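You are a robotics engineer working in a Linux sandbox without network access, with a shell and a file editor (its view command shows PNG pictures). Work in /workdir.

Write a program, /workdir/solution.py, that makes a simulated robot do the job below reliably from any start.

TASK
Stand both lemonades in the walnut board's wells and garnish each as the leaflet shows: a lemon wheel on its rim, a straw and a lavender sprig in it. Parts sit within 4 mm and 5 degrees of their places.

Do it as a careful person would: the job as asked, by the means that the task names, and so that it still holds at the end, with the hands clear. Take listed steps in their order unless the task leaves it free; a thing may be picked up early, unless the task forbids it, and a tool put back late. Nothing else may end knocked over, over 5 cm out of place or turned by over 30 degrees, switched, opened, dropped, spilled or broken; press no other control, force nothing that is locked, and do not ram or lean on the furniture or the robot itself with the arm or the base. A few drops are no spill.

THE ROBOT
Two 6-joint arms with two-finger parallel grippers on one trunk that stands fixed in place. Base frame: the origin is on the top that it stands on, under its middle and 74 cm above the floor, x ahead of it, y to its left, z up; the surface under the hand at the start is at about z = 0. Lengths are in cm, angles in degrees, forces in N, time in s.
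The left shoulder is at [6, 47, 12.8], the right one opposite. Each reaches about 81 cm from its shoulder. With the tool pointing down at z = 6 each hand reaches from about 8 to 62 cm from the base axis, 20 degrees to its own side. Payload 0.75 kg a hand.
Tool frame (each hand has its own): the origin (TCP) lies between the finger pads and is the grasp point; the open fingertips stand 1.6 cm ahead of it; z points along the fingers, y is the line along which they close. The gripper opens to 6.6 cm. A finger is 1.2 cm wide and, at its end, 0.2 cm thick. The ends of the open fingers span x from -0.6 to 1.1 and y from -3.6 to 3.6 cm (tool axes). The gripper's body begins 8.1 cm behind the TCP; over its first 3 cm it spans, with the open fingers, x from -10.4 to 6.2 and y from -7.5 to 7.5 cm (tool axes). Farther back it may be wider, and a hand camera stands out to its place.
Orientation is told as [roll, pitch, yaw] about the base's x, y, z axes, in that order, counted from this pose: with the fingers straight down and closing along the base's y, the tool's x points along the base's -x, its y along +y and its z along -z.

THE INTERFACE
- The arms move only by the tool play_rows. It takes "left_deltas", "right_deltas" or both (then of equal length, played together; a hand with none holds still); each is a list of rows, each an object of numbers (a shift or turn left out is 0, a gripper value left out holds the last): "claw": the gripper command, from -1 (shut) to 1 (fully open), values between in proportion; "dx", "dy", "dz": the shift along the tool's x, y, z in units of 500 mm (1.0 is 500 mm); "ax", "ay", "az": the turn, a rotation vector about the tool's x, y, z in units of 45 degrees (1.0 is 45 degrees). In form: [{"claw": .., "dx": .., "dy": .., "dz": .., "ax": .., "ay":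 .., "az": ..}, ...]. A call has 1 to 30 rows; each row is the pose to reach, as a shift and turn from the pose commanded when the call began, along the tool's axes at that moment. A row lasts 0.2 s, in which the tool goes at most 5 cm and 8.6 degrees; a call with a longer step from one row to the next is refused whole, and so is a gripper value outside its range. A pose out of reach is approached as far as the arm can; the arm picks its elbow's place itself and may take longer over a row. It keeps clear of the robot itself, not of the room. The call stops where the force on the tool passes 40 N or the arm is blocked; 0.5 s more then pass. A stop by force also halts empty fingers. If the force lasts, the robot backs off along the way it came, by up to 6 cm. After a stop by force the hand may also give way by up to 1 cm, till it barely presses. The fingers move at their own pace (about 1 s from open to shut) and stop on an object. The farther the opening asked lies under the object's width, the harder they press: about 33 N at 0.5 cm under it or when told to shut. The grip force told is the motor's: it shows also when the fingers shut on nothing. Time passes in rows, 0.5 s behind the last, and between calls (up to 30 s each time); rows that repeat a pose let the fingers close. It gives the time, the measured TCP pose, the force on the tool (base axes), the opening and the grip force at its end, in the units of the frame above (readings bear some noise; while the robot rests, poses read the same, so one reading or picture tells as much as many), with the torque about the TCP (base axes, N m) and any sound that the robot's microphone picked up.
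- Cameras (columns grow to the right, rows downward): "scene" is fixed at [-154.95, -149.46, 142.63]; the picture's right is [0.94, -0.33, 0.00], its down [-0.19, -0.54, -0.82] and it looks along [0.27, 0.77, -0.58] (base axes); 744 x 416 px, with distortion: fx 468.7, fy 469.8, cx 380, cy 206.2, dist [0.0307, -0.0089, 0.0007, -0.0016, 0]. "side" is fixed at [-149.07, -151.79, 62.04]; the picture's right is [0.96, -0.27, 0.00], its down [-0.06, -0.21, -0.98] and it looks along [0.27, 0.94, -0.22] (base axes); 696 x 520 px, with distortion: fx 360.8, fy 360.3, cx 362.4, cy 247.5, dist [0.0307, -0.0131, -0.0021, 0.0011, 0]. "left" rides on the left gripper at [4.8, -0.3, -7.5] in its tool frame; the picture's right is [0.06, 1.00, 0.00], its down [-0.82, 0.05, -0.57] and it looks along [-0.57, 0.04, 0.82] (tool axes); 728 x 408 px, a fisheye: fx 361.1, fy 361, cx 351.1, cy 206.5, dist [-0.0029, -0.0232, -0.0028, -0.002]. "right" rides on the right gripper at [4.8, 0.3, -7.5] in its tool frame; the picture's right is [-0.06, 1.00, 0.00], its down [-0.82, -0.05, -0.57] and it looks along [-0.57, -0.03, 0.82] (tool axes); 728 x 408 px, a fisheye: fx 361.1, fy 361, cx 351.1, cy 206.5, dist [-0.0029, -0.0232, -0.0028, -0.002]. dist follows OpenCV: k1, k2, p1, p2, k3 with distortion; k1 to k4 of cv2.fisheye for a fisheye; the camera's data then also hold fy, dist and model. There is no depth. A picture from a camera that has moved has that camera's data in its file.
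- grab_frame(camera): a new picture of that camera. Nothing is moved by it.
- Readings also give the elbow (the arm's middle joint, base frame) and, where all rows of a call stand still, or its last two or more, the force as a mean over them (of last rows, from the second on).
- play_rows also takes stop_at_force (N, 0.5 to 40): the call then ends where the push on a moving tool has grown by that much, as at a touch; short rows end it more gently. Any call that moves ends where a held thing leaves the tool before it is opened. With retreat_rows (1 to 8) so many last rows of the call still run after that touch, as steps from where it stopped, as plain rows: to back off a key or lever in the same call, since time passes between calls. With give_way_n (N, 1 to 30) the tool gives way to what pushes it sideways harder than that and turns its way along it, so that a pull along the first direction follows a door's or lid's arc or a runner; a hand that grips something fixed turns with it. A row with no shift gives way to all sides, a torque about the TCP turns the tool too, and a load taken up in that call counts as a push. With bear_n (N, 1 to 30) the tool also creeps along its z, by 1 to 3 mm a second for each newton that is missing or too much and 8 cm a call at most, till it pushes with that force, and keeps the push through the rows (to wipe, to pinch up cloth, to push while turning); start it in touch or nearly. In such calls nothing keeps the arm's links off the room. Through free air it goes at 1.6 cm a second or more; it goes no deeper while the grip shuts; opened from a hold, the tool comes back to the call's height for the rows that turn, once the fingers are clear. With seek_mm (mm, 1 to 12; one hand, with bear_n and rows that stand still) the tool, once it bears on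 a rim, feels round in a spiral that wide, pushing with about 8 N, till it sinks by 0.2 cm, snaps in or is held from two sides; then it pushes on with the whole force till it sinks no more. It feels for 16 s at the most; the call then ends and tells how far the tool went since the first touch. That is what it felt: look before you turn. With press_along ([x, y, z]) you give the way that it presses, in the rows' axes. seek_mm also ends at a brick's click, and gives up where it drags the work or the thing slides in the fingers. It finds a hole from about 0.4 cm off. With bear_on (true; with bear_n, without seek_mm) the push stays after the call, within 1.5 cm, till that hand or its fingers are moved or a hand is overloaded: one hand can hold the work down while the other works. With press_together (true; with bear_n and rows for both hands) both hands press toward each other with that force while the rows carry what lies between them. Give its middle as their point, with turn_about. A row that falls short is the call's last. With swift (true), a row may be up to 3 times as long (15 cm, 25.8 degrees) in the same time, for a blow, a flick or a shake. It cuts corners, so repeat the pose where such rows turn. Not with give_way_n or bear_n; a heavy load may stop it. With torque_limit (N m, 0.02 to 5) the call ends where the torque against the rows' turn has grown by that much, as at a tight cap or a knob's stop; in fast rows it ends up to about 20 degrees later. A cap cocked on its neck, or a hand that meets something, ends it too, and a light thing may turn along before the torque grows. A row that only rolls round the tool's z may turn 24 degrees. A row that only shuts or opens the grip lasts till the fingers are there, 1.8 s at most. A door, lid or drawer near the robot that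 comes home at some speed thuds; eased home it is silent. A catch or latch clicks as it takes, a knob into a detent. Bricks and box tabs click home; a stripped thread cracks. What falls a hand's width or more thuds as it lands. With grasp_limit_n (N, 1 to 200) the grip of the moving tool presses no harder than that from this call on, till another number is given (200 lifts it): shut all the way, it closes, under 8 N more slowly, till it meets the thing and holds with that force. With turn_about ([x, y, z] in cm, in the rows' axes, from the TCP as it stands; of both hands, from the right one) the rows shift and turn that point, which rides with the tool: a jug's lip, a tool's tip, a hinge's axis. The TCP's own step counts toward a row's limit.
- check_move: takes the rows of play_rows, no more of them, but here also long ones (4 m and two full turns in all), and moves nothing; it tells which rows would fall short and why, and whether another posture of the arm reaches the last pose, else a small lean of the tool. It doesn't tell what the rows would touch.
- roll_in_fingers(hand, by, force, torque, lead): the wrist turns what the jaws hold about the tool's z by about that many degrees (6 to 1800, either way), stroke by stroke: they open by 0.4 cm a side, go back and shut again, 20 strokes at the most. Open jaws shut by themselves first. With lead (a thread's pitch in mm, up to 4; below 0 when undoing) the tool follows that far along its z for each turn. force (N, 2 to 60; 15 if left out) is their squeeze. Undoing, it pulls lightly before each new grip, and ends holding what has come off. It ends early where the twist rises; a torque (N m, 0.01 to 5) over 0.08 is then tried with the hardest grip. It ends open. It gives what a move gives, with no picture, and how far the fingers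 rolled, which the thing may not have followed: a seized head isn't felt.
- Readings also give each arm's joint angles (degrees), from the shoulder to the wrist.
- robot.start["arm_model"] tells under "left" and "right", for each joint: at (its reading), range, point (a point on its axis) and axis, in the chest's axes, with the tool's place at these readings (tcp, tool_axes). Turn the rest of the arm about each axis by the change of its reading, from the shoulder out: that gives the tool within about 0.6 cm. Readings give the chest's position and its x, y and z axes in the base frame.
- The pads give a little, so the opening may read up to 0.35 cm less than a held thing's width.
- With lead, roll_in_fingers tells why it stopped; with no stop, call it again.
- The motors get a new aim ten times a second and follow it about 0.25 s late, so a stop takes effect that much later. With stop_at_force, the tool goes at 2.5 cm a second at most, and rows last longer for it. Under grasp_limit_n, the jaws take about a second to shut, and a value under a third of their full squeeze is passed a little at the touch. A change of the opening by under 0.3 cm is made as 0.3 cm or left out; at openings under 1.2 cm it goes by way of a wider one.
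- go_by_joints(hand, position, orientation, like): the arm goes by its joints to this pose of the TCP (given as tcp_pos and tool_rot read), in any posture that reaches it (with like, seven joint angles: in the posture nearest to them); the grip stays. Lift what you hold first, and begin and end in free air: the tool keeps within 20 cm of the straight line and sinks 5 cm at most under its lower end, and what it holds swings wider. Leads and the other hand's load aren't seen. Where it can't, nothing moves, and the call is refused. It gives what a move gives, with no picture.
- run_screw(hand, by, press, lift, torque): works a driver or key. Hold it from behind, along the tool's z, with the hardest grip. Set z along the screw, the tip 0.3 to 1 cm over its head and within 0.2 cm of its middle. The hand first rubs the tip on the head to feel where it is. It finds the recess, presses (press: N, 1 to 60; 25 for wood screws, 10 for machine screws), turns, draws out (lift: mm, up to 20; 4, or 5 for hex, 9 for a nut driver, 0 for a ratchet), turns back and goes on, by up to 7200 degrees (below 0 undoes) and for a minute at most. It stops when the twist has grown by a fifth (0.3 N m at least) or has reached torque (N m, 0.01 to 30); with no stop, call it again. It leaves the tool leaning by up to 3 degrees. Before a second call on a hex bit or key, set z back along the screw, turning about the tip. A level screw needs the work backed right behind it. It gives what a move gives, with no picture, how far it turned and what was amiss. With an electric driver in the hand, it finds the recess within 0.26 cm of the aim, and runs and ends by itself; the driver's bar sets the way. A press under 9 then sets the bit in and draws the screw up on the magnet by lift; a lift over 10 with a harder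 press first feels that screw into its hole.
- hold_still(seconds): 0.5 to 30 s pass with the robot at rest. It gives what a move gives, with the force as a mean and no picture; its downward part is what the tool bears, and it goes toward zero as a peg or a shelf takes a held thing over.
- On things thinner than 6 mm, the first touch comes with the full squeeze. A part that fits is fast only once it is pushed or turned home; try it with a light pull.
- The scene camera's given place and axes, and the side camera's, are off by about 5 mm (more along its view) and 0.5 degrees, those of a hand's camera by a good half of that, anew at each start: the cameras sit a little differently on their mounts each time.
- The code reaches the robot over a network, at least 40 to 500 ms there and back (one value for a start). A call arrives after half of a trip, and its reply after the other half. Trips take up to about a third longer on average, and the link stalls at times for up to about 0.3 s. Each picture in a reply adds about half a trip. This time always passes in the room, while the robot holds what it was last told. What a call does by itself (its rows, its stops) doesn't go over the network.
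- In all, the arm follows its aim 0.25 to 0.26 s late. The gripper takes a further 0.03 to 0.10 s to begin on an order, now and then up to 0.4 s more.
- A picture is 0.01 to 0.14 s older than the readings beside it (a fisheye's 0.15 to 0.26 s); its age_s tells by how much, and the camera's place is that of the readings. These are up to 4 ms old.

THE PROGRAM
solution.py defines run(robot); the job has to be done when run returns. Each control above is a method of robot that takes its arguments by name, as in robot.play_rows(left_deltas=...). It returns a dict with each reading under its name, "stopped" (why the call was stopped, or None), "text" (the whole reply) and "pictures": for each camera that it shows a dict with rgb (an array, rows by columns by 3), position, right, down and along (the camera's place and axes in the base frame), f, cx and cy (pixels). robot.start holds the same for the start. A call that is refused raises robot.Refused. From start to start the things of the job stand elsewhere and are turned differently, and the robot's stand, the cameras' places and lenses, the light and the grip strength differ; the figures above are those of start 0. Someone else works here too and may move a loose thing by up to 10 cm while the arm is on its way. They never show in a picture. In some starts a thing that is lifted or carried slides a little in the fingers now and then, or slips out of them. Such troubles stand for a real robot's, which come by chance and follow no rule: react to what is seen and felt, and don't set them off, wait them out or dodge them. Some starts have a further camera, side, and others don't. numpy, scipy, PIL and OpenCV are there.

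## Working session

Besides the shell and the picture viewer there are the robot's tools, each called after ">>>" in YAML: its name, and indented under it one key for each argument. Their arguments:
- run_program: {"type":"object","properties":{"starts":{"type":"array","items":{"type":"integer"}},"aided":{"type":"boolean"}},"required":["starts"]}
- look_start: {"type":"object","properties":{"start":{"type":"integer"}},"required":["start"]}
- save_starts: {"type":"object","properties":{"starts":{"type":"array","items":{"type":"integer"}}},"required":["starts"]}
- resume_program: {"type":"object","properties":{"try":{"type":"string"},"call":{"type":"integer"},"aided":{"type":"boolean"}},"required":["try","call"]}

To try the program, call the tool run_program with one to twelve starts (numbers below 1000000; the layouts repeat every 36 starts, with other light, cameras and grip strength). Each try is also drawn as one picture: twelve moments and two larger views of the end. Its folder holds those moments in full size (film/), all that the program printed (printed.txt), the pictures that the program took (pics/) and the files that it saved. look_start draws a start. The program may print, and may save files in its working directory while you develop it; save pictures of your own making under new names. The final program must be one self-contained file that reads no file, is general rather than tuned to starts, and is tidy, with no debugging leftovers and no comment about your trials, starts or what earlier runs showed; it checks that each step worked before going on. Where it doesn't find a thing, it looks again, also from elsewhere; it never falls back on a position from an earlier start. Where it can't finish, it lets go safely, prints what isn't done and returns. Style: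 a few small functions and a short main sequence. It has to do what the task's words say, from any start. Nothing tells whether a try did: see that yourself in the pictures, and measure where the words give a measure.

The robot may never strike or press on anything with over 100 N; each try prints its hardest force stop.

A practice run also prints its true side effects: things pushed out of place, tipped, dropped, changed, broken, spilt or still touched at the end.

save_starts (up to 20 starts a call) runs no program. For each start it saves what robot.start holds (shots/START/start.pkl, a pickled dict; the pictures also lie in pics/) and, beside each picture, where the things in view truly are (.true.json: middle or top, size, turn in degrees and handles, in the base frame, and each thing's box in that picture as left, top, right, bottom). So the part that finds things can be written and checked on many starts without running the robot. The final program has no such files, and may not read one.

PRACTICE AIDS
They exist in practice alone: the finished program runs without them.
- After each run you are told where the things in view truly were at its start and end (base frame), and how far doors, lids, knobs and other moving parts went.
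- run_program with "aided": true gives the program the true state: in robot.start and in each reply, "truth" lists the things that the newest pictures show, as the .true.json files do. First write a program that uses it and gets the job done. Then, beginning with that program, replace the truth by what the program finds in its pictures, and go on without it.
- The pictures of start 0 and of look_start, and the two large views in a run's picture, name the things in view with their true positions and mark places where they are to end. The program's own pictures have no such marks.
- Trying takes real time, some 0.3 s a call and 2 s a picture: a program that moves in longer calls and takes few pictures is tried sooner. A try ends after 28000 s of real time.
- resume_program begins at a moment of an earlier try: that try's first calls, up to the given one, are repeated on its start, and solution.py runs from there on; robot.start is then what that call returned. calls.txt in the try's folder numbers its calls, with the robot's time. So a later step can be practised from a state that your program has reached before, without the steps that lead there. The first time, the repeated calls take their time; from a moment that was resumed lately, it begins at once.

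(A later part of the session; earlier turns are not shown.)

```bash
cd /workdir; cat src/e_plan.py src/f_cell.py
```

```text
# ---------------------------------------------------------------- planning
# An obstacle is a set of upright cylinders, one a row: [x, y, radius, bottom, top].

TABLE = np.array([[0, 0, 300, -50, 0.0]])
MAST = np.array([[0, 0, 5.2, 0, 12]] + [[2.8 - 0.35 * z, 0, 3.2, z, z + 4] for z in range(12, 70, 4)])
ARM_BASES = np.array([[x, y, radius, 0, top] for x, radius, top in ((6, 8, 17.0), (-7, 8, 9)) for y in (47, -47)])
LEAFLET_ZONE = np.array([[131 + 0.7 * z, 0, 100, 0, z + 3] for z in range(0, 25, 4)])
UNSURVEYED = np.array([[0, 0, 300, 0, 23.0]])
EFFORT = np.array([1, 1, 1, 0.15, 0.15, 0.15])  # weights of a pose's parts in the length of a way
RANDOM = np.random.default_rng(1)


def as_obstacle(centres, radii):
    centres, radii = centres.reshape(-1, 3), np.broadcast_to(radii, centres.shape[:-1]).ravel()
    return np.c_[centres[:, :2], radii, centres[:, 2] - radii, centres[:, 2] + radii]


def distance_to(obstacle, points, far=8.0):
    """How far each point is from an obstacle, up to far; below 0 inside it."""
    flat, (ox, oy, radius, bottom, top) = points.reshape(-1, 3), obstacle.T
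    low, high = np.min([ox - radius, oy - radius, bottom], 1) - far, np.max([ox + radius, oy + radius, top], 1) + far
    near = np.flatnonzero(np.all([(flat[:, i] > low[i]) & (flat[:, i] < high[i]) for i in range(3)], 0))
    x, y, z = flat[near].T.astype(np.float32, order="C")
    least, distances = np.full(len(near), far, np.float32), np.full(len(flat), far, np.float32)
    for ox, oy, radius, bottom, top in obstacle.tolist():
        side, over = np.sqrt((x - ox) ** 2 + (y - oy) ** 2) - radius, np.maximum(bottom - z, z - top)
        corner = np.sqrt(np.maximum(side, 0) ** 2 + np.maximum(over, 0) ** 2)
        least = np.minimum(least, corner + np.minimum(np.maximum(side, over), 0))
    distances[near] = least
    return distances.reshape(points.shape[:-1])


def clearance(arm, poses, obstacles, empty=False):
    """How far the arm stays from each obstacle (last axis) at some poses."""
    centres, radii = arm.balls(poses, empty)
    return np.stack([np.min(distance_to(obstacle, centres) - radii, -1) for obstacle in obstacles], -1)


def joint_room(arm, poses):
    """Degrees to the nearest joint limit, or to having the wrist right over the shoulder."""
    q = arm.joints(poses)
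    lean = q[..., 1] + (q[..., 2] + KINK) / 2
    return np.minimum(np.minimum(q - JOINT_LOW, JOINT_HIGH - q).min(-1), 3 * (lean - 12))


def effort(a, b):
    return np.linalg.norm((a - b) * EFFORT, axis=-1)


def routes(arm, goal, obstacles):
    """Corners of clear ways to the goal, ever more roundabout. A load leans no more on the way than at its ends."""
    start = arm.pose
    ends = clearance(arm, np.array([start, goal]), obstacles)
    room = min(0, *joint_room(arm, np.array([start, goal]))) - 1.5

    def cost(paths, shyness=0.15):
        run = np.pad(np.cumsum(effort(paths[:, 1:], paths[:, :-1]), 1), ((0, 0), (1, 0)))[..., None]
        needed, wished = (np.minimum(ends[0] + k * run, ends[1] + k * (run[:, -1:] - run)) for k in (0.15, shyness))
        clear = clearance(arm, paths, obstacles)
        strain = np.maximum(room - joint_room(arm, paths), 0).max(1)
        strain += np.abs(np.diff(arm.joints(paths), axis=1)).max((1, 2)) > 90
        tight = np.maximum(np.minimum(wished, 3) - clear, 0).max(2)
        safe = (strain == 0) & np.all(clear > np.minimum(needed - 0.25, 1.2), (1, 2))
        return run[:, -1, 0] + 30 * tight.max(1) ** 2 + 60 * np.mean(tight, 1) + 20 * strain + 100 * ~safe, safe

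    price, safe = cost(polyline([start, goal], 1, 3)[None])
    if safe[0] and price[0] < effort(start, goal) + 3:
        yield [goal]
    stray = np.array([6, 6, 5, 25, 10, 8]) * ([1, 1, 1, 1, 0, 0] if arm.held else 1)
    for boldness, shyness in ((1, 0.15), (1.5, 0.4), (2, 0.8)):
        lifted = np.linspace(start, goal, 3) + np.multiply.outer([0, 4, 8, 13, 18], [0, 0, 1, 0, 0, 0])[:, None]
        elite = np.vstack([lifted, np.linspace(start, goal, 5)[None, 1:4]])
        for scale in np.geomspace(boldness, 0.12, 9):
            noise = RANDOM.normal(size=(100, 3, 6)) * (RANDOM.random((100, 3, 1)) < 0.6)
            vias = np.vstack([elite, elite[RANDOM.integers(len(elite), size=100)] + noise * stray * scale])
            corners = np.concatenate([np.tile(start, (len(vias), 1, 1)), vias, np.tile(goal, (len(vias), 1, 1))], 1)
            paths = np.linspace(corners[:, :-1], corners[:, 1:], 8, endpoint=False, axis=2).reshape(len(vias), -1, 6)
            elite = vias[np.argsort(cost(np.concatenate([paths, corners[:, -1:]], 1), shyness)[0])[:10]]
        for vias in elite:
            if cost(polyline([start, *vias, goal], 0.8, 3)[None])[1][0]:
                yield [*vias, goal]
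                break


def travel(arm, goals, obstacles):
    """Go to the first of some goals to which there is a clear way, and tell which it was.

    A goal is a pose, or a pose followed by others that the arm must be able to go on to from there.
    """
    for i, (goal, *beyond) in enumerate(map(np.atleast_2d, goals)):
        for corners in routes(arm, goal, obstacles):
            if arm.can_follow(corners + beyond):
                arm.move(*corners, step=2.0 if arm.held else 3.0)
                return i
    raise Trouble(f"the {arm.hand} arm has no clear way to where it is needed")


def travel_to_best(arm, poses, scores, obstacles):
    best = np.argsort(-scores)[[rank for rank in (0, 1, 2, 4, 8, 16, 32, 64, 128) if rank < len(scores)]]
    return best[travel(arm, poses[best], obstacles)]


def run_up(arm, near, goal, obstacles):
    """A clear pose about a near one, from which all joints have to slide to the goal, so that none sticks short."""
    poses = near + np.array([[0, 0, up, yaw, 0, 0] for up in (0, 1) for yaw in (-6, -3, 0, 3, 6)])
    sliding = np.min(np.abs(arm.joints(poses) - arm.joints(goal)) / FRICTION, 1)
    tight = np.maximum(1.5 - clearance(arm, poses, obstacles), 0).sum(1) + (joint_room(arm, poses) < 0)
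    return poses[[np.argmax(sliding - 10 * tight)]]


def vantages(arm, points, distance, obstacles, screens, count=20000):
    """The present pose and random ones, if clear, from which the hand's camera looks toward some points.

    Gives the poses, the camera's places, and which of the points each one shows.
    """
    eye = View(arm.picture, (np.zeros(3), np.eye(3)), arm.true_mount(), arm.gap)
    pitch, sway = (arm.upright_pitch, [175, 12, 12]) if arm.held else (15, [175, 50, 60])
    angles = RANDOM.uniform(-1, 1, (count, 3)) * sway + [-65 * SIDE[arm.hand], pitch, 0]
    rays = eye.rays(RANDOM.uniform([0.25, 0.1], [0.75, 0.8], (count, 2)) * eye.size)
    target = eye.p + rays * RANDOM.uniform(*distance, (count, 1))
    offsets = np.einsum("nij,nj->ni", axes_of(np.pad(angles, ((0, 0), (3, 0)))), target)
    poses = np.vstack([arm.pose, np.c_[points.mean(0) - offsets, angles]])
    poses = poses[joint_room(arm, poses) > 2]
    poses = poses[clearance(arm, poses, obstacles).min(-1) > 2.5]
    pixels = eye.pixels((points - poses[:, None, :3]) @ axes_of(poses))
    seen = eye.holds(pixels, 14) & eye.shows(pixels)
    keep = np.argsort(-seen.sum(1), kind="stable")[:900]
    poses, seen = poses[keep], seen[keep]
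    eyes = poses[:, :3] + axes_of(poses) @ eye.p
    sights = np.linspace(eyes[:, None], points + 4 * unit(eyes[:, None] - points), 16)
    for screen in screens:
        seen &= distance_to(screen, sights, 0.1).min(0) > 0
    if not seen.any():
        raise Trouble(f"the {arm.hand} hand has nowhere to look from")
    return poses, eyes, seen


# ---------------------------------------------------------------- the work place

LEFT_WELL, RIGHT_WELL = 0, 1
REGIONS = {"left": ((-14, -12), (46, 48)), "right": ((-14, -48), (48, 12))}  # where each hand's things may stand


class Cell:
    """Both arms and all that is known about the things on the table."""

    def __init__(self, robot):
        self.arms = {hand: Arm(robot, hand) for hand in SIDE}
        self.board, self.stock, self.stands = None, [], []
        self.placed, self.verdicts, self.setbacks = {}, {}, Counter()  # by kind and well

    def other(self, arm):
        return next(other for other in self.arms.values() if other is not arm)

    def screens(self, arm, *ignored):
        """What may stand in the line of sight of an arm's camera."""
        other, things = self.other(arm), [self.board, *self.stock, *self.placed.values()]
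        balls = [other.balls(other.pose)] + [thing.balls() for thing in things if thing and thing not in ignored]
        return [MAST, *self.stands, *(as_obstacle(*each) for each in balls)]

    def obstacles(self, arm, *ignored):
        return [ARM_BASES, TABLE, LEAFLET_ZONE, *self.screens(arm, *ignored)]

    def park(self, arm):
        """Take a hand up and to its own side."""
        side = SIDE[arm.hand]
        x, y, yaw, pitch = (27, 25, -40, arm.upright_pitch) if arm.held else (19, 38, -50, 10)
        goals = [np.array([x, y * side, z, yaw * side, pitch, 0.0]) for z in (33, 38)]
        if effort(arm.pose, goals[0]) > 2:
            travel(arm, goals, self.obstacles(arm))

    def rise(self, arm):
        """Take a hand straight up over all things, as far as that goes."""
        goals = [shifted(arm.pose, max(33 - arm.pose[2], 0) * (Z + share * arm.homeward)) for share in (0, 0.3, 0.6)]
        try:
            travel(arm, [goal for goal in goals if joint_room(arm, goal) > 0], self.obstacles(arm))
        except Trouble:
            self.park(arm)

    def disturb(self, well, kinds=(Straw, Sprig)):
        """Work at a glass may have upset its garnish."""
        for kind in kinds:
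            self.verdicts.pop((kind, well), None)

    def forget(self, thing):
        self.stock = [other for other in self.stock if other is not thing]
        self.placed = {key: other for key, other in self.placed.items() if other is not thing}

    def note(self, thing):
        """Remember a thing that has left the fingers. Tells if that was at a place of its kind."""
        kind = type(thing)
        for well in (LEFT_WELL, RIGHT_WELL):
            if (kind, well) not in self.placed and (kind is Glass or (Glass, well) in self.placed):
                seat = self.seat(kind, well)
                off = thing.place(0 * Z) - seat.place(0 * Z)
                if np.hypot(*off[:2]) < 2.5:
                    self.placed[kind, well] = thing if off[2] < 0.5 else thing.moved(np.r_[-off[2] * Z, 0, 0, 0])
                    self.disturb(well)
                    return True
        self.stock.append(thing)
        return False

    def offset(self, well, parts):
        """A shift given as (outward, back, up) at a well."""
        return (np.array(parts) * [np.sign(Board.WELLS[well, 0]), -1, 1]) @ self.board.R.T

    def seat(self, kind, well):
        """A thing of a kind in its place."""
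        middle = self.board.place(Board.WELLS[well]) if kind is Glass else self.placed[Glass, well].place(0 * Z)
        foot, axis = np.r_[middle[:2], Board.FLOOR] + self.offset(well, kind.SEAT), Z
        if kind is Sprig:
            straw = self.placed[Straw, well] if self.verdicts.get((Straw, well)) else self.seat(Straw, well)
            reach = straw.place(Straw.LENGTH * Z) - foot
            axis = unit(reach - Sprig.TOUCH * unit(reach * [1, 1, 0]))
        return kind(foot + kind.GRIP * axis, swing(Z, axis) @ self.board.R)


def first_sighting(cell, arm):
    """Look for the board from one high place after another."""
    side = SIDE[arm.hand]
    for pose in ([19, 26, 31, -88, -5, 0], [24, 22, 30, -80, -8, 0], [15, 24, 31, -95, -5, 0], [16, 34, 34, -85, 0, 0]):
        travel(arm, [np.array(pose, float) * [1, side, 1, side, 1, 1]], cell.obstacles(arm) + [UNSURVEYED])
        view = arm.look()
        sighting = sight_board(view, spot_board(view))
        if sighting:
            return view, sighting
    raise Trouble("the board is not to be seen")


def calibrate_arm(cell, arm, sightings, count=9):
    """Photograph the board from postures that differ as much as can be, and fit the arm's errors to that."""
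    view, sighting = first_sighting(cell, arm)
    views = []
    for _ in range(2 * count):
        views.append(view)
        if sighting:
            sightings.append((arm, view.q, sighting[1]))
            fit_mount(arm, views)
            cell.board = calibrate(list(cell.arms.values()), sightings, cell.board or sighting[0])
        if sum(owner is arm for owner, _, _ in sightings) >= count:
            return views
        obstacles = cell.obstacles(arm) + [UNSURVEYED]
        poses, _, seen = vantages(arm, cell.board.place(Board.MARKS), (36, 52), obstacles, cell.screens(arm))
        novelty = np.linalg.norm((arm.joints(poses)[:, None] - [v.q for v in views]) * [2, 1.5, 1, 1, 1, 0.4], axis=-1)
        travel_to_best(arm, poses, novelty.min(1) - 0.3 * effort(arm.pose, poses) + 100 * seen.sum(1), obstacles)
        view = arm.look()
        sighting = sight_board(view, [cell.board] + spot_board(view, 1))
    raise Trouble("the board was seen too seldom to calibrate the arm")


def get_ready(cell):
    """Calibrate both arms and find the things."""
    for arm in cell.arms.values():
        cell.park(arm)
    sightings, taken = [], []
    for arm in cell.arms.values():
        taken += [(arm, view.picture, view.gap) for view in calibrate_arm(cell, arm, sightings)]
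        cell.park(arm)
    views = [arm.view_of(picture, gap) for arm, picture, gap in taken]
    for arm in cell.arms.values():
        survey(cell, arm, views)
        cell.park(arm)


def look_round(cell, arm, views):
    """Take a picture, from above all things, of that part of the arm's side which the views show least."""
    cells = grid(*REGIONS[arm.hand], 5)[1:-1, 1:-1].reshape(-1, 2)
    points = np.c_[cells, RANDOM.uniform(5, 20, len(cells))]
    count = sum(view.shows(view.pixels(points)) * (np.linalg.norm(points - view.p, axis=1) < 50) for view in views)
    obstacles = cell.obstacles(arm) + [UNSURVEYED]
    poses, eyes, seen = vantages(arm, points, (25, 45), obstacles, [], 8000)
    fresh = np.min([np.linalg.norm(eyes - view.p, axis=1) for view in views] + [np.full(len(eyes), 15)], 0)
    travel_to_best(arm, poses, (seen / (1 + count) ** 2).sum(1) * fresh / (60 + effort(arm.pose, poses)), obstacles)
    return arm.look()


def find_stock(cell, kind, views):
    """The things of a kind that wait to be placed, as far as the views show them; and whether these are all."""
    known = [thing for thing in cell.placed.values() if type(thing) is kind]
    found = []
    for fit in spot(kind, views, *REGIONS[kind.HAND]):
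        thing = fit.things[0]
        if quality(fit) > 0.3 and all(np.linalg.norm((thing.p - other.p)[:2]) > 3 for other in known + found):
            found.append(thing)
    return found[:2 - len(known)], len(known + found) >= 2


def survey(cell, arm, views=()):
    """Find the things on an arm's side, with as many new pictures as it takes."""
    views, kinds = list(views), [kind for kind in KINDS if kind.HAND == arm.hand]
    for count in range(1, 11):
        views.append(look_round(cell, arm, views))
        if count >= 3:
            found, complete = zip(*(find_stock(cell, kind, views) for kind in kinds))
            if all(complete):
                break
    cell.stock = [thing for thing in cell.stock if thing.HAND != arm.hand] + sum(found, [])
    cell.stands += [thing.stand()[None] for thing in sum(found, [])]


def find_board(cell, arm):
    """Seek the board anew; what is in place on it goes along with it."""
    obstacles, old = cell.obstacles(arm) + [UNSURVEYED], cell.board
    poses, eyes, seen = vantages(arm, old.place(1.5 * Board.MARKS), (36, 52), obstacles, cell.screens(arm))
    travel_to_best(arm, poses, 30 * seen.sum(1) - angle_between(eyes - old.p, Z), obstacles)
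    view = arm.look()
    fits = [measure([view], [guess], [STRAY, spread((2, 2, 0), (0, 0, 5))], (2, 1.2, 0.6, 0.3, 0.2))
            for guess in [old] + spot_board(view)]
    fit = max(fits, key=quality)
    new = Board(fit.things[0].p, about(Z, wrap(bearing(fit.things[0].R[:, 0]), bearing(old.R[:, 0]), 180)))
    if quality(fit) > 0.35 and np.abs(new.place(Board.WELLS) - old.place(Board.WELLS)).max() > 0.7:
        cell.board = new
        cell.placed = {key: thing.seen_from(old.p, old.R).carried(new.p, new.R) for key, thing in cell.placed.items()}


def search(cell, kind):
    """Look again for the board, and for the things on the side of some kind if none is in that hand."""
    arm = cell.arms[kind.HAND]
    seeker = cell.other(arm) if arm.held else arm
    cell.rise(seeker)
    find_board(cell, seeker)
    if not arm.held:
        survey(cell, arm)
```

```bash
cd /workdir; cat src/g_steps.py src/z_main.py; cat dev/mk.sh; ls dev
```

```text
# ---------------------------------------------------------------- measuring from near by

WATCHING = spread(0.35, 0.6)  # a view that the things in it correct
FAR = 1.5, 0.8, 0.4, 0.15, 0.08  # reaches for a thing that may be well off its pose


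def look_at(cell, arm, things, count=2, keep_off=()):
    """Pictures of some things, from near by and from directions that differ; the newest first.

    Each has as its companion a picture by the other hand.
    """
    marks = [thing.place(thing.marks()) for thing in things]
    obstacles = cell.obstacles(arm) + list(keep_off)
    poses, eyes, seen = vantages(arm, np.vstack(marks), (16, 36), obstacles, cell.screens(arm))
    shares = [part.mean(1) + 0.03 for part in np.split(seen, np.cumsum([len(points) for points in marks])[:-1], 1)]
    sights = eyes - np.vstack(marks).mean(0)
    worth = np.prod(shares, 0) / np.linalg.norm(sights, axis=1) / (1 + ((angle_between(sights, Z) - 62) / 30) ** 2)
    level = unit(sights * [1, 1, 0])
    apart = np.abs(np.cross(level[:, None], level)[..., 2])
    gain, chosen, views = np.max(worth * apart / (150 + effort(poses[:, None], poses)), 1), [], []
    for _ in range(count):
        chosen.append(travel_to_best(arm, poses, worth * gain / (150 + effort(arm.pose, poses)), obstacles))
        gain = apart[chosen].min(0)
        views.insert(0, arm.look())
        if cell.other(arm).held:
            views[0].companion = cell.other(arm).look()
    return views


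def sight(views, thing, prior):
    """Measure a thing as the newest view has it, which comes first."""
    fit = measure(views, [thing], [FIXED] + [STRAY] * (len(views) - 1) + [prior], FAR)
    if quality(fit) < 0.17 or quality(fit, views=0) < 0.12:
        raise Missing(f"the {thing.NAME} is not where it was")
    return fit.things[0]


def compare(cell, well, views, guesses):
    """Measure a thing, from the best of some guesses, together with the board and what else is in place at a well."""
    keys = [(kind, well) for kind in KINDS if cell.verdicts.get((kind, well))]
    others, watching, prior = [cell.board] + [cell.placed[key] for key in keys], [WATCHING] * len(views), guesses[0].LOOSE
    spreads = [FIXED] + [spread((0.2, 0.2, 0.05), 1.0 * (kind is Wheel)) for kind, _ in keys]
    if len(guesses) > 1:
        near = measure(views, others, watching + spreads).views
        fits = [measure(near, [guess], [FIXED] * len(views) + [prior], (1.2, 0.6, 0.3, 0.15)) for guess in guesses]
        guesses = max(fits, key=quality).things
    fits = [measure(views, guesses + others, watching + [prior] + spreads, reaches) for reaches in (FAR, FAR[2:])]
    fit = max(fits, key=lambda fit: fit.hits.sum())
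    if quality(fit, 1) < 0.1 and quality(fit, min(len(others), 2)) < 0.15:
        raise Missing("the board is not where it was")
    if quality(fit) < 0.14:
        raise Trouble(f"the {guesses[0].NAME} is not clearly seen at its place")
    cell.placed.update((key, thing) for key, thing in zip(keys, fit.things[2:]) if key[0] is not Wheel)
    return fit.things[0]


def slide(held, before, after):
    """How far a stick has slid along itself between two pictures by the hand that holds it."""
    cells, slides = grid((-1.5, -2), (1.5, 2), 0.01), []
    for height in (held.LENGTH - 1, held.GRIP - 3.5):
        points = held.place(height * Z) + cells[..., :1] * Y + cells[..., 1:] * held.R[:, 2]
        old, new = (view.at(held.HUE, view.pixels(view.tool[0] + points @ view.tool[1].T)) for view in (before, after))
        match = cv2.matchTemplate(np.float32(new), np.float32(old[40:-40, 80:-80]), cv2.TM_CCOEFF_NORMED)
        slides.append((np.array(np.unravel_index(np.argmax(match), match.shape)) - (40, 80)) / 100)
    if max(abs(across) for across, _ in slides) > 0.08:
        raise Trouble(f"the {held.NAME} has turned in the fingers")
    return slides[0][1]


def plumb(views, stick, board):
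    """Measure a stick in the other hand finely. For its direction, the views' own angles are better than any edges."""
    own, count = views[0].companion, len(views)
    held = stick.seen_from(*own.tool)
    views = [view.moved(np.r_[0, 0, 0, turned_by(own.tool[1] @ view.companion.tool[1].T)]) for view in views]
    fit = measure(views, [stick.bare(), board], [spread(0.35, 0)] * count + [spread(0.2, 1), FIXED], (0.6, 0.4, 0.25, 0.12))
    views = [view.moved(np.r_[0, 0, slide(held, view.companion, own), 0, 0, 0]) for view in fit.views]
    fit = measure(views, fit.things[:1], [spread(0.08, 0.15)] * count + [spread(0.1, 1)], (0.3, 0.15, 0.08, 0.05))
    if np.sqrt(np.diag(fit.covariance)[-3:-1]).max() > 0.3:
        raise Trouble(f"the {stick.NAME} is not clearly seen beside its glass")
    return type(stick)(fit.things[0].p, fit.things[0].R)


def in_place(cell, thing, well):
    """Whether a measured thing is in its place. A wheel that was found so before gets the benefit of the doubt."""
    seat, middle = cell.seat(type(thing), well), thing.marks().mean(0)
    angle, doubt = angle_between(thing.R[:, 2], Z), 1
    if isinstance(thing, Wheel):
        angle = np.hypot(angle, wrap(bearing(thing.R[:, 0]) - bearing(seat.R[:, 0]), 0, 180))
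        doubt = 1.5 if (Straw, well) in cell.placed else 1
    return max(angle / 4.8, np.linalg.norm((thing.place(middle) - seat.place(middle)) @ seat.R / thing.LEEWAY)) < doubt


def inspect(cell, well):
    """Measure the parts at a well that have no verdict, and give them one; a bad one only after a second look."""
    kinds = [kind for kind in KINDS if (kind, well) in cell.placed and (kind, well) not in cell.verdicts]
    glass, views = cell.placed[Glass, well], []
    arm = max(cell.arms.values(), key=lambda arm: (not arm.held, np.linalg.norm(arm.tool[0] - glass.p)))
    toppled = [np.array([[*glass.p[:2], 4, 14, 18], [*glass.p[:2], 6.5, 18, 25]])] if (Straw, well) in cell.placed else []
    for _ in range(2):
        things = [cell.board if Glass in kinds else glass] + [cell.placed[kind, well] for kind in kinds]
        views = look_at(cell, arm, things, 3, toppled) + (views or [cell.other(arm).look()])
        for kind, thing in zip(kinds, things[1:]):
            thing = cell.placed[kind, well] = compare(cell, well, views, [thing] + thing.slumped(glass))
            cell.verdicts[kind, well] = in_place(cell, thing, well)
            if cell.verdicts[kind, well] and kind is not Wheel:
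                seat, middle = cell.seat(kind, well), thing.marks().mean(0)
                cell.placed[kind, well] = kind(seat.p + (thing.place(middle) - seat.place(middle)) * [1, 1, 0], seat.R)
        kinds = [kind for kind in kinds if not cell.verdicts[kind, well]]
        if not kinds:
            return


# ---------------------------------------------------------------- taking and setting things

PINCH = np.array([0.35, 0, 1.05])  # where the fingers hold a thing, in tool axes


def hand_pose(arm, held, p, R):
    """The tool's pose at which a held thing has its grip point at p and the axes R."""
    axes = R @ held.R.T
    return pose_of(arm.hand, p - axes @ held.p, axes)


def stances(arm, held, thing, way, obstacles, whim=0):
    """From which sides the open hand can have hold of a thing, also at some shifts from there. A whim varies the choice.

    Gives a few that differ, the best first: how badly each goes, and the thing turned to suit.
    How near the hand may come to the first obstacle, the robot's own body, is left to the robot.
    """
    R = thing.R @ about(Z, thing.SPINS)
    poses = hand_pose(arm, held, thing.p, R)
    sweep = np.array([backed(poses, back) for back in (0, 2, 5, 9)] +
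                     [shifted(poses, by * [1, 1, share]) for by in way for share in (0.3, 0.6, 1)])
    clear, room = clearance(arm, sweep, obstacles, empty=True).min(0), joint_room(arm, sweep).min(0)
    cost = np.sum(np.maximum(3 - clear, 0) ** 2, -1) + 0.02 * np.maximum(15 - room, 0) ** 2
    cost += 1e-4 * np.sum(arm.joints(poses)[:, 3::2] ** 2, -1) + min(whim, 2) * RANDOM.random(len(cost))
    score = (clear[:, 1:].min(-1) > 0) * (room > 1) / (1 + cost)
    best = [int(i) for _, _, i in peaks(score, np.c_[heading(thing.SPINS)[:, :2], range(len(R))], 3, 0.5)]
    return [(cost[i], type(thing)(thing.p, R[i])) for i in best]


def grasps_for(cell, arm, thing, well, lift, obstacles):
    """Grasps for both taking a thing and setting it, the best first: cost, the thing in tool axes, the thing turned."""
    seat, grasps = cell.seat(type(thing), well), []
    for pitch in thing.PITCHES:
        held = type(thing)(PINCH, axes_of(np.array([0, 0, 0, 0, pitch, 0.0])).T)
        taking = stances(arm, held, thing, [lift * thing.R[:, 2]], obstacles, cell.setbacks[type(thing), well])
        setting = stances(arm, held, seat, cell.offset(well, seat.STAGES), obstacles)[:1]
        for (first, turned), (second, _) in product(taking, setting):
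            grasps.append((first + second + 0.05 * abs(pitch - thing.PITCHES[0]), held, turned))
    return sorted(grasps, key=lambda grasp: grasp[0])


def close_in(arm, held, thing, views, prior):
    """Bring the open fingers round a thing, measuring it anew on the way, and grip it."""
    for back in (4.5, 2, 0):
        views = [arm.look()] + views
        thing = sight(views, thing, prior)
        goal = backed(hand_pose(arm, held, thing.p, thing.R), back)
        arm.settle(goal, 0.25 if back else 0.1, tries=4)
        if np.linalg.norm(arm.tool[0] - goal[:3]) > 0.6:
            raise Trouble(f"something keeps the fingers from the {thing.NAME}")
    arm.grip(0, thing.FORCE)
    if not thing.GAPS[0] < arm.gap < thing.GAPS[1]:
        raise Missing(f"the fingers have missed the {thing.NAME}")
    return thing


def take(cell, arm, known, well, lift, prior):
    """Look at a thing, grip it so that it can be set at a well, and lift it."""
    arm.grip(OPEN)
    views = look_at(cell, arm, [known])
    thing = sight(views, known, prior)
    grasps, spare = grasps_for(cell, arm, thing, well, lift, cell.obstacles(arm, known)), 0.7 * SIDE[arm.hand] * Y
    poses = [hand_pose(arm, held, turned.p, turned.R) for _, held, turned in grasps]
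    ways = [(backed(pose, 9), shifted(pose, spare), shifted(pose, spare + lift * thing.R[:, 2])) for pose in poses]
    (_, held, thing), start = grasps[travel(arm, ways, cell.obstacles(arm))], arm.pose
    try:
        thing = close_in(arm, held, thing, views, prior)
    except Trouble:
        arm.grip(OPEN)
        arm.move(start, step=1)
        raise
    cell.forget(known)
    arm.held, arm.origin = held, (shifted(arm.pose, lift * thing.R[:, 2]), arm.pose)
    arm.move(arm.origin[0], step=0.6)


def pick(cell, kind, well):
    """Take a thing for a well: the one that is there already, with either hand, else the handiest one in stock."""
    if (kind, well) in cell.placed:
        options = [(arm, cell.placed[kind, well]) for arm in cell.arms.values() if not arm.held]
        lift, prior = kind.STAGES[:, 2].max(), kind.LOOSE
        cell.setbacks[kind, well] += 1
        cell.verdicts.pop((kind, well), None)
        cell.disturb(well)
    else:
        options = [(cell.arms[kind.HAND], thing) for thing in cell.stock if type(thing) is kind]
        lift, prior = kind.LIFT, kind.SPREAD
    if not options:
        raise Missing(f"no {kind.NAME} is to be seen")
    for arm, _ in options:
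        cell.park(cell.other(arm))
    grasps = [grasps_for(cell, arm, thing, well, lift, cell.obstacles(arm, thing)) for arm, thing in options]
    costs = [each[0][0] if each else np.inf for each in grasps]
    take(cell, *options[np.argmin(costs)], well, lift, prior)


def let_go(cell, arm):
    cell.note(arm.held.carried(*arm.tool))
    arm.held = None
    arm.grip(OPEN)
    arm.move(backed(arm.pose, 8), step=0.8)


def put_back(cell, arm):
    """Return a held thing to where it was taken from."""
    travel(arm, arm.origin[:1], cell.obstacles(arm))
    arm.settle(arm.origin[0])
    arm.move(arm.origin[1], step=0.4)
    let_go(cell, arm)


def watch(cell, arm, well, goal):
    """Measure how a glass or wheel sits in the fingers, against its place, with pictures by both hands."""
    thing = arm.held.carried(*arm.tool)
    way = np.vstack([np.linspace(arm.pose, goal, 4), [backed(goal, 8)]])
    base = cell.board if isinstance(thing, Glass) else cell.placed[Glass, well]
    views = look_at(cell, cell.other(arm), [thing, base], 2, [as_obstacle(*arm.balls(way, empty=True))])
    thing = compare(cell, well, views + [views[0].companion], [arm.held.carried(*arm.tool)])
    arm.held = thing.seen_from(*arm.tool)
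    return thing


def fit_in(cell, arm, well, pose_at):
    """Lower a glass into its well, or a wheel onto its rim, stage by stage."""
    kind = type(arm.held)
    for stage in kind.STAGES[:-1]:
        arm.settle(pose_at(stage))
        watch(cell, arm, well, pose_at(0 * Z))
        arm.settle(pose_at(stage), 0.07)
    arm.settle(pose_at(kind.STAGES[-1]), 0.1, tries=3, step=0.5)
    arm.move(pose_at(kind.DROP * Z), step=0.15)
    if not in_place(cell, watch(cell, arm, well, pose_at(0 * Z)), well):
        raise Trouble(f"the {kind.NAME} did not go into its place")


def stand_in(cell, arm, well, pose_at):
    """Measure a stick beside its glass, where all of it shows. Then hold it just above the glass's bottom."""
    kind, (_, beside, high, over, low) = type(arm.held), arm.held.STAGES
    arm.settle(pose_at(beside), 0.2)
    views = look_at(cell, cell.other(arm), [arm.held.carried(*arm.tool).bare(), cell.placed[Glass, well]], 6)
    before = views[0].companion
    stick = compare(cell, well, views + [before], [arm.held.carried(*arm.tool)])
    arm.held = plumb(views, stick, cell.board).seen_from(*arm.tool)
    cell.park(cell.other(arm))
    arm.move(pose_at(high), step=1.2)
    arm.settle(pose_at(over), 0.15, tries=3)
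    arm.settle(pose_at(low), 0.15, tries=3, step=0.6)
    at_rest = False
    for _ in range(5):
        after = arm.look()
        slid = slide(arm.held, before, after)
        if abs(slid) > 0.05:
            arm.held, before = arm.held.moved(np.r_[slid * arm.held.R[:, 2], 0, 0, 0]), after
        elif at_rest:
            return
        goal = pose_at(kind.DROP * Z)
        way = run_up(arm, pose_at(low), goal, cell.obstacles(arm))
        at_rest = arm.settle(goal, np.array([0.09, 0.09, 0.14]), kind.LEAN, 25, 0.7, way)
    raise Trouble(f"the arm does not come to rest with the {kind.NAME} at its place")


def place(cell, arm, well):
    """Bring the held thing to its place and let go of it there; if that goes amiss, lift it clear again."""
    def pose_at(stage, turned=None):
        seat, R = cell.seat(kind, well), (turned or chosen).R
        return hand_pose(arm, arm.held, seat.p + cell.offset(well, stage), swing(R[:, 2], seat.R[:, 2]) @ R)

    kind = type(arm.held)
    cell.park(cell.other(arm))
    way, obstacles = cell.offset(well, kind.STAGES), cell.obstacles(arm)
    sides = [turned for _, turned in stances(arm, arm.held, cell.seat(kind, well), way, obstacles, cell.setbacks[kind, well])]
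    chosen = sides[travel(arm, [[pose_at(stage, turned) for stage in kind.STAGES] for turned in sides], obstacles)]
    clear = pose_at(kind.STAGES[:, 2].max() * Z)[2]
    try:
        (stand_in if issubclass(kind, Stick) else fit_in)(cell, arm, well, pose_at)
    except Slipped:
        raise
    except Trouble:
        cell.disturb(well)
        arm.move(np.r_[arm.pose[:2], clear, arm.pose[3:]], step=0.6)
        raise
    let_go(cell, arm)


# ---------------------------------------------------------------- the job

# In the leaflet's order; each arm serves the well that is farther from it first.
PARTS = [(Glass, RIGHT_WELL), (Glass, LEFT_WELL), (Wheel, LEFT_WELL), (Wheel, RIGHT_WELL),
         (Straw, LEFT_WELL), (Straw, RIGHT_WELL), (Sprig, RIGHT_WELL), (Sprig, LEFT_WELL)]
PATIENCE = 9  # setbacks after which a part is left as it is


def advance(cell, kind, well):
    """Take the next step toward having one part in its place. Only a sprig may wait in a hand meanwhile."""
    holder = next((arm for arm in cell.arms.values() if type(arm.held) is kind), None)
    loaded = [arm for arm in cell.arms.values() if arm.held]
    if (kind, well) in cell.placed and (kind, well) not in cell.verdicts:
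        inspect(cell, well)
    elif holder and (kind, well) not in cell.placed:
        place(cell, holder, well)
    elif holder or any(type(arm.held) is not Sprig for arm in loaded):
        put_back(cell, holder or next(arm for arm in loaded if type(arm.held) is not Sprig))
    elif kind is Straw and (Sprig, well) in cell.placed and not loaded:
        pick(cell, Sprig, well)
    else:
        pick(cell, kind, well)


def recover(cell, kind, trouble):
    """Find out how things stand after a step has failed."""
    if isinstance(trouble, Slipped):
        arm, thing = trouble.arm, trouble.thing
        arm.grip(OPEN)
        arm.move(backed(arm.pose, 6), step=0.8)
        if not cell.note(thing):
            search(cell, type(thing))
    elif isinstance(trouble, Missing):
        search(cell, kind)


def open_parts(cell):
    """The parts that are not known to be in place and can still be worked on."""
    return [(kind, well) for kind, well in PARTS if not cell.verdicts.get((kind, well))
            and cell.setbacks[kind, well] < PATIENCE and (kind is Glass or cell.verdicts.get((Glass, well)))]


def attempt(step, *arguments):
    """Take a step; gives what went wrong, if anything did."""
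    try:
        step(*arguments)
    except Trouble as trouble:
        print(trouble)
        return trouble


def assemble(cell):
    while open_parts(cell):
        kind, well = open_parts(cell)[0]
        trouble = attempt(advance, cell, kind, well)
        if trouble:
            cell.setbacks[kind, well] += 1
            attempt(recover, cell, kind, trouble)


def run(robot):
    cell = Cell(robot)
    for arm in cell.arms.values():
        attempt(arm.move, shifted(arm.pose, 6 * arm.homeward + (30.5 - arm.pose[2]) * Z))
    if any(attempt(get_ready, cell) is None for _ in range(3)):
        assemble(cell)
        for well in (LEFT_WELL, RIGHT_WELL):
            cell.disturb(well, (Wheel, Straw, Sprig))
        assemble(cell)
    for arm in cell.arms.values():
        if arm.held:
            attempt(put_back, cell, arm)
        attempt(cell.park, arm)
    for kind, well in PARTS:
        if not cell.verdicts.get((kind, well)):
            print(f"Not done: the {('left', 'right')[well]} {kind.NAME} is not seen in its place.")
#!/bin/bash
# usage: mk.sh [final | lab.py try call]  -> solution.py, with the dev kit unless final
cd /workdir
if [ "$1" = final ]; then cat src/[a-z]_*.py > solution.py; else cat src/[a-z]_*.py ${1:+dev/$1} dev/devkit.py > solution.py; fi
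if [ -n "$2" ]; then echo "SNAP = $(grep "^($3," runs/$2/snaps.txt | tail -1)" >> solution.py; fi
python3 -m py_compile solution.py
ba_fit.py
ba_lens.py
ba_match.py
bench.py
cache.py
data.py
devkit.py
ex_body.py
ex_fric.py
judge.py
lab1.py
lab2.py
lab3.py
lab4.py
lab5.py
lab6.py
lib.py
mk.sh
mkrel.py
rec.py
sheet.py
smoke.py
story.py
strip.py
sub.py
t_alpha.py
t_alpha2.py
t_body.py
t_body2.py
t_body3.py
t_body4.py
t_body5.py
t_cmp.py
t_dirs.py
t_falls.py
t_grasp.py
t_head.py
t_insp.py
t_lean.py
t_rel.py
t_rel2.py
t_station.py
t_survey.py
tools_layout.py
```

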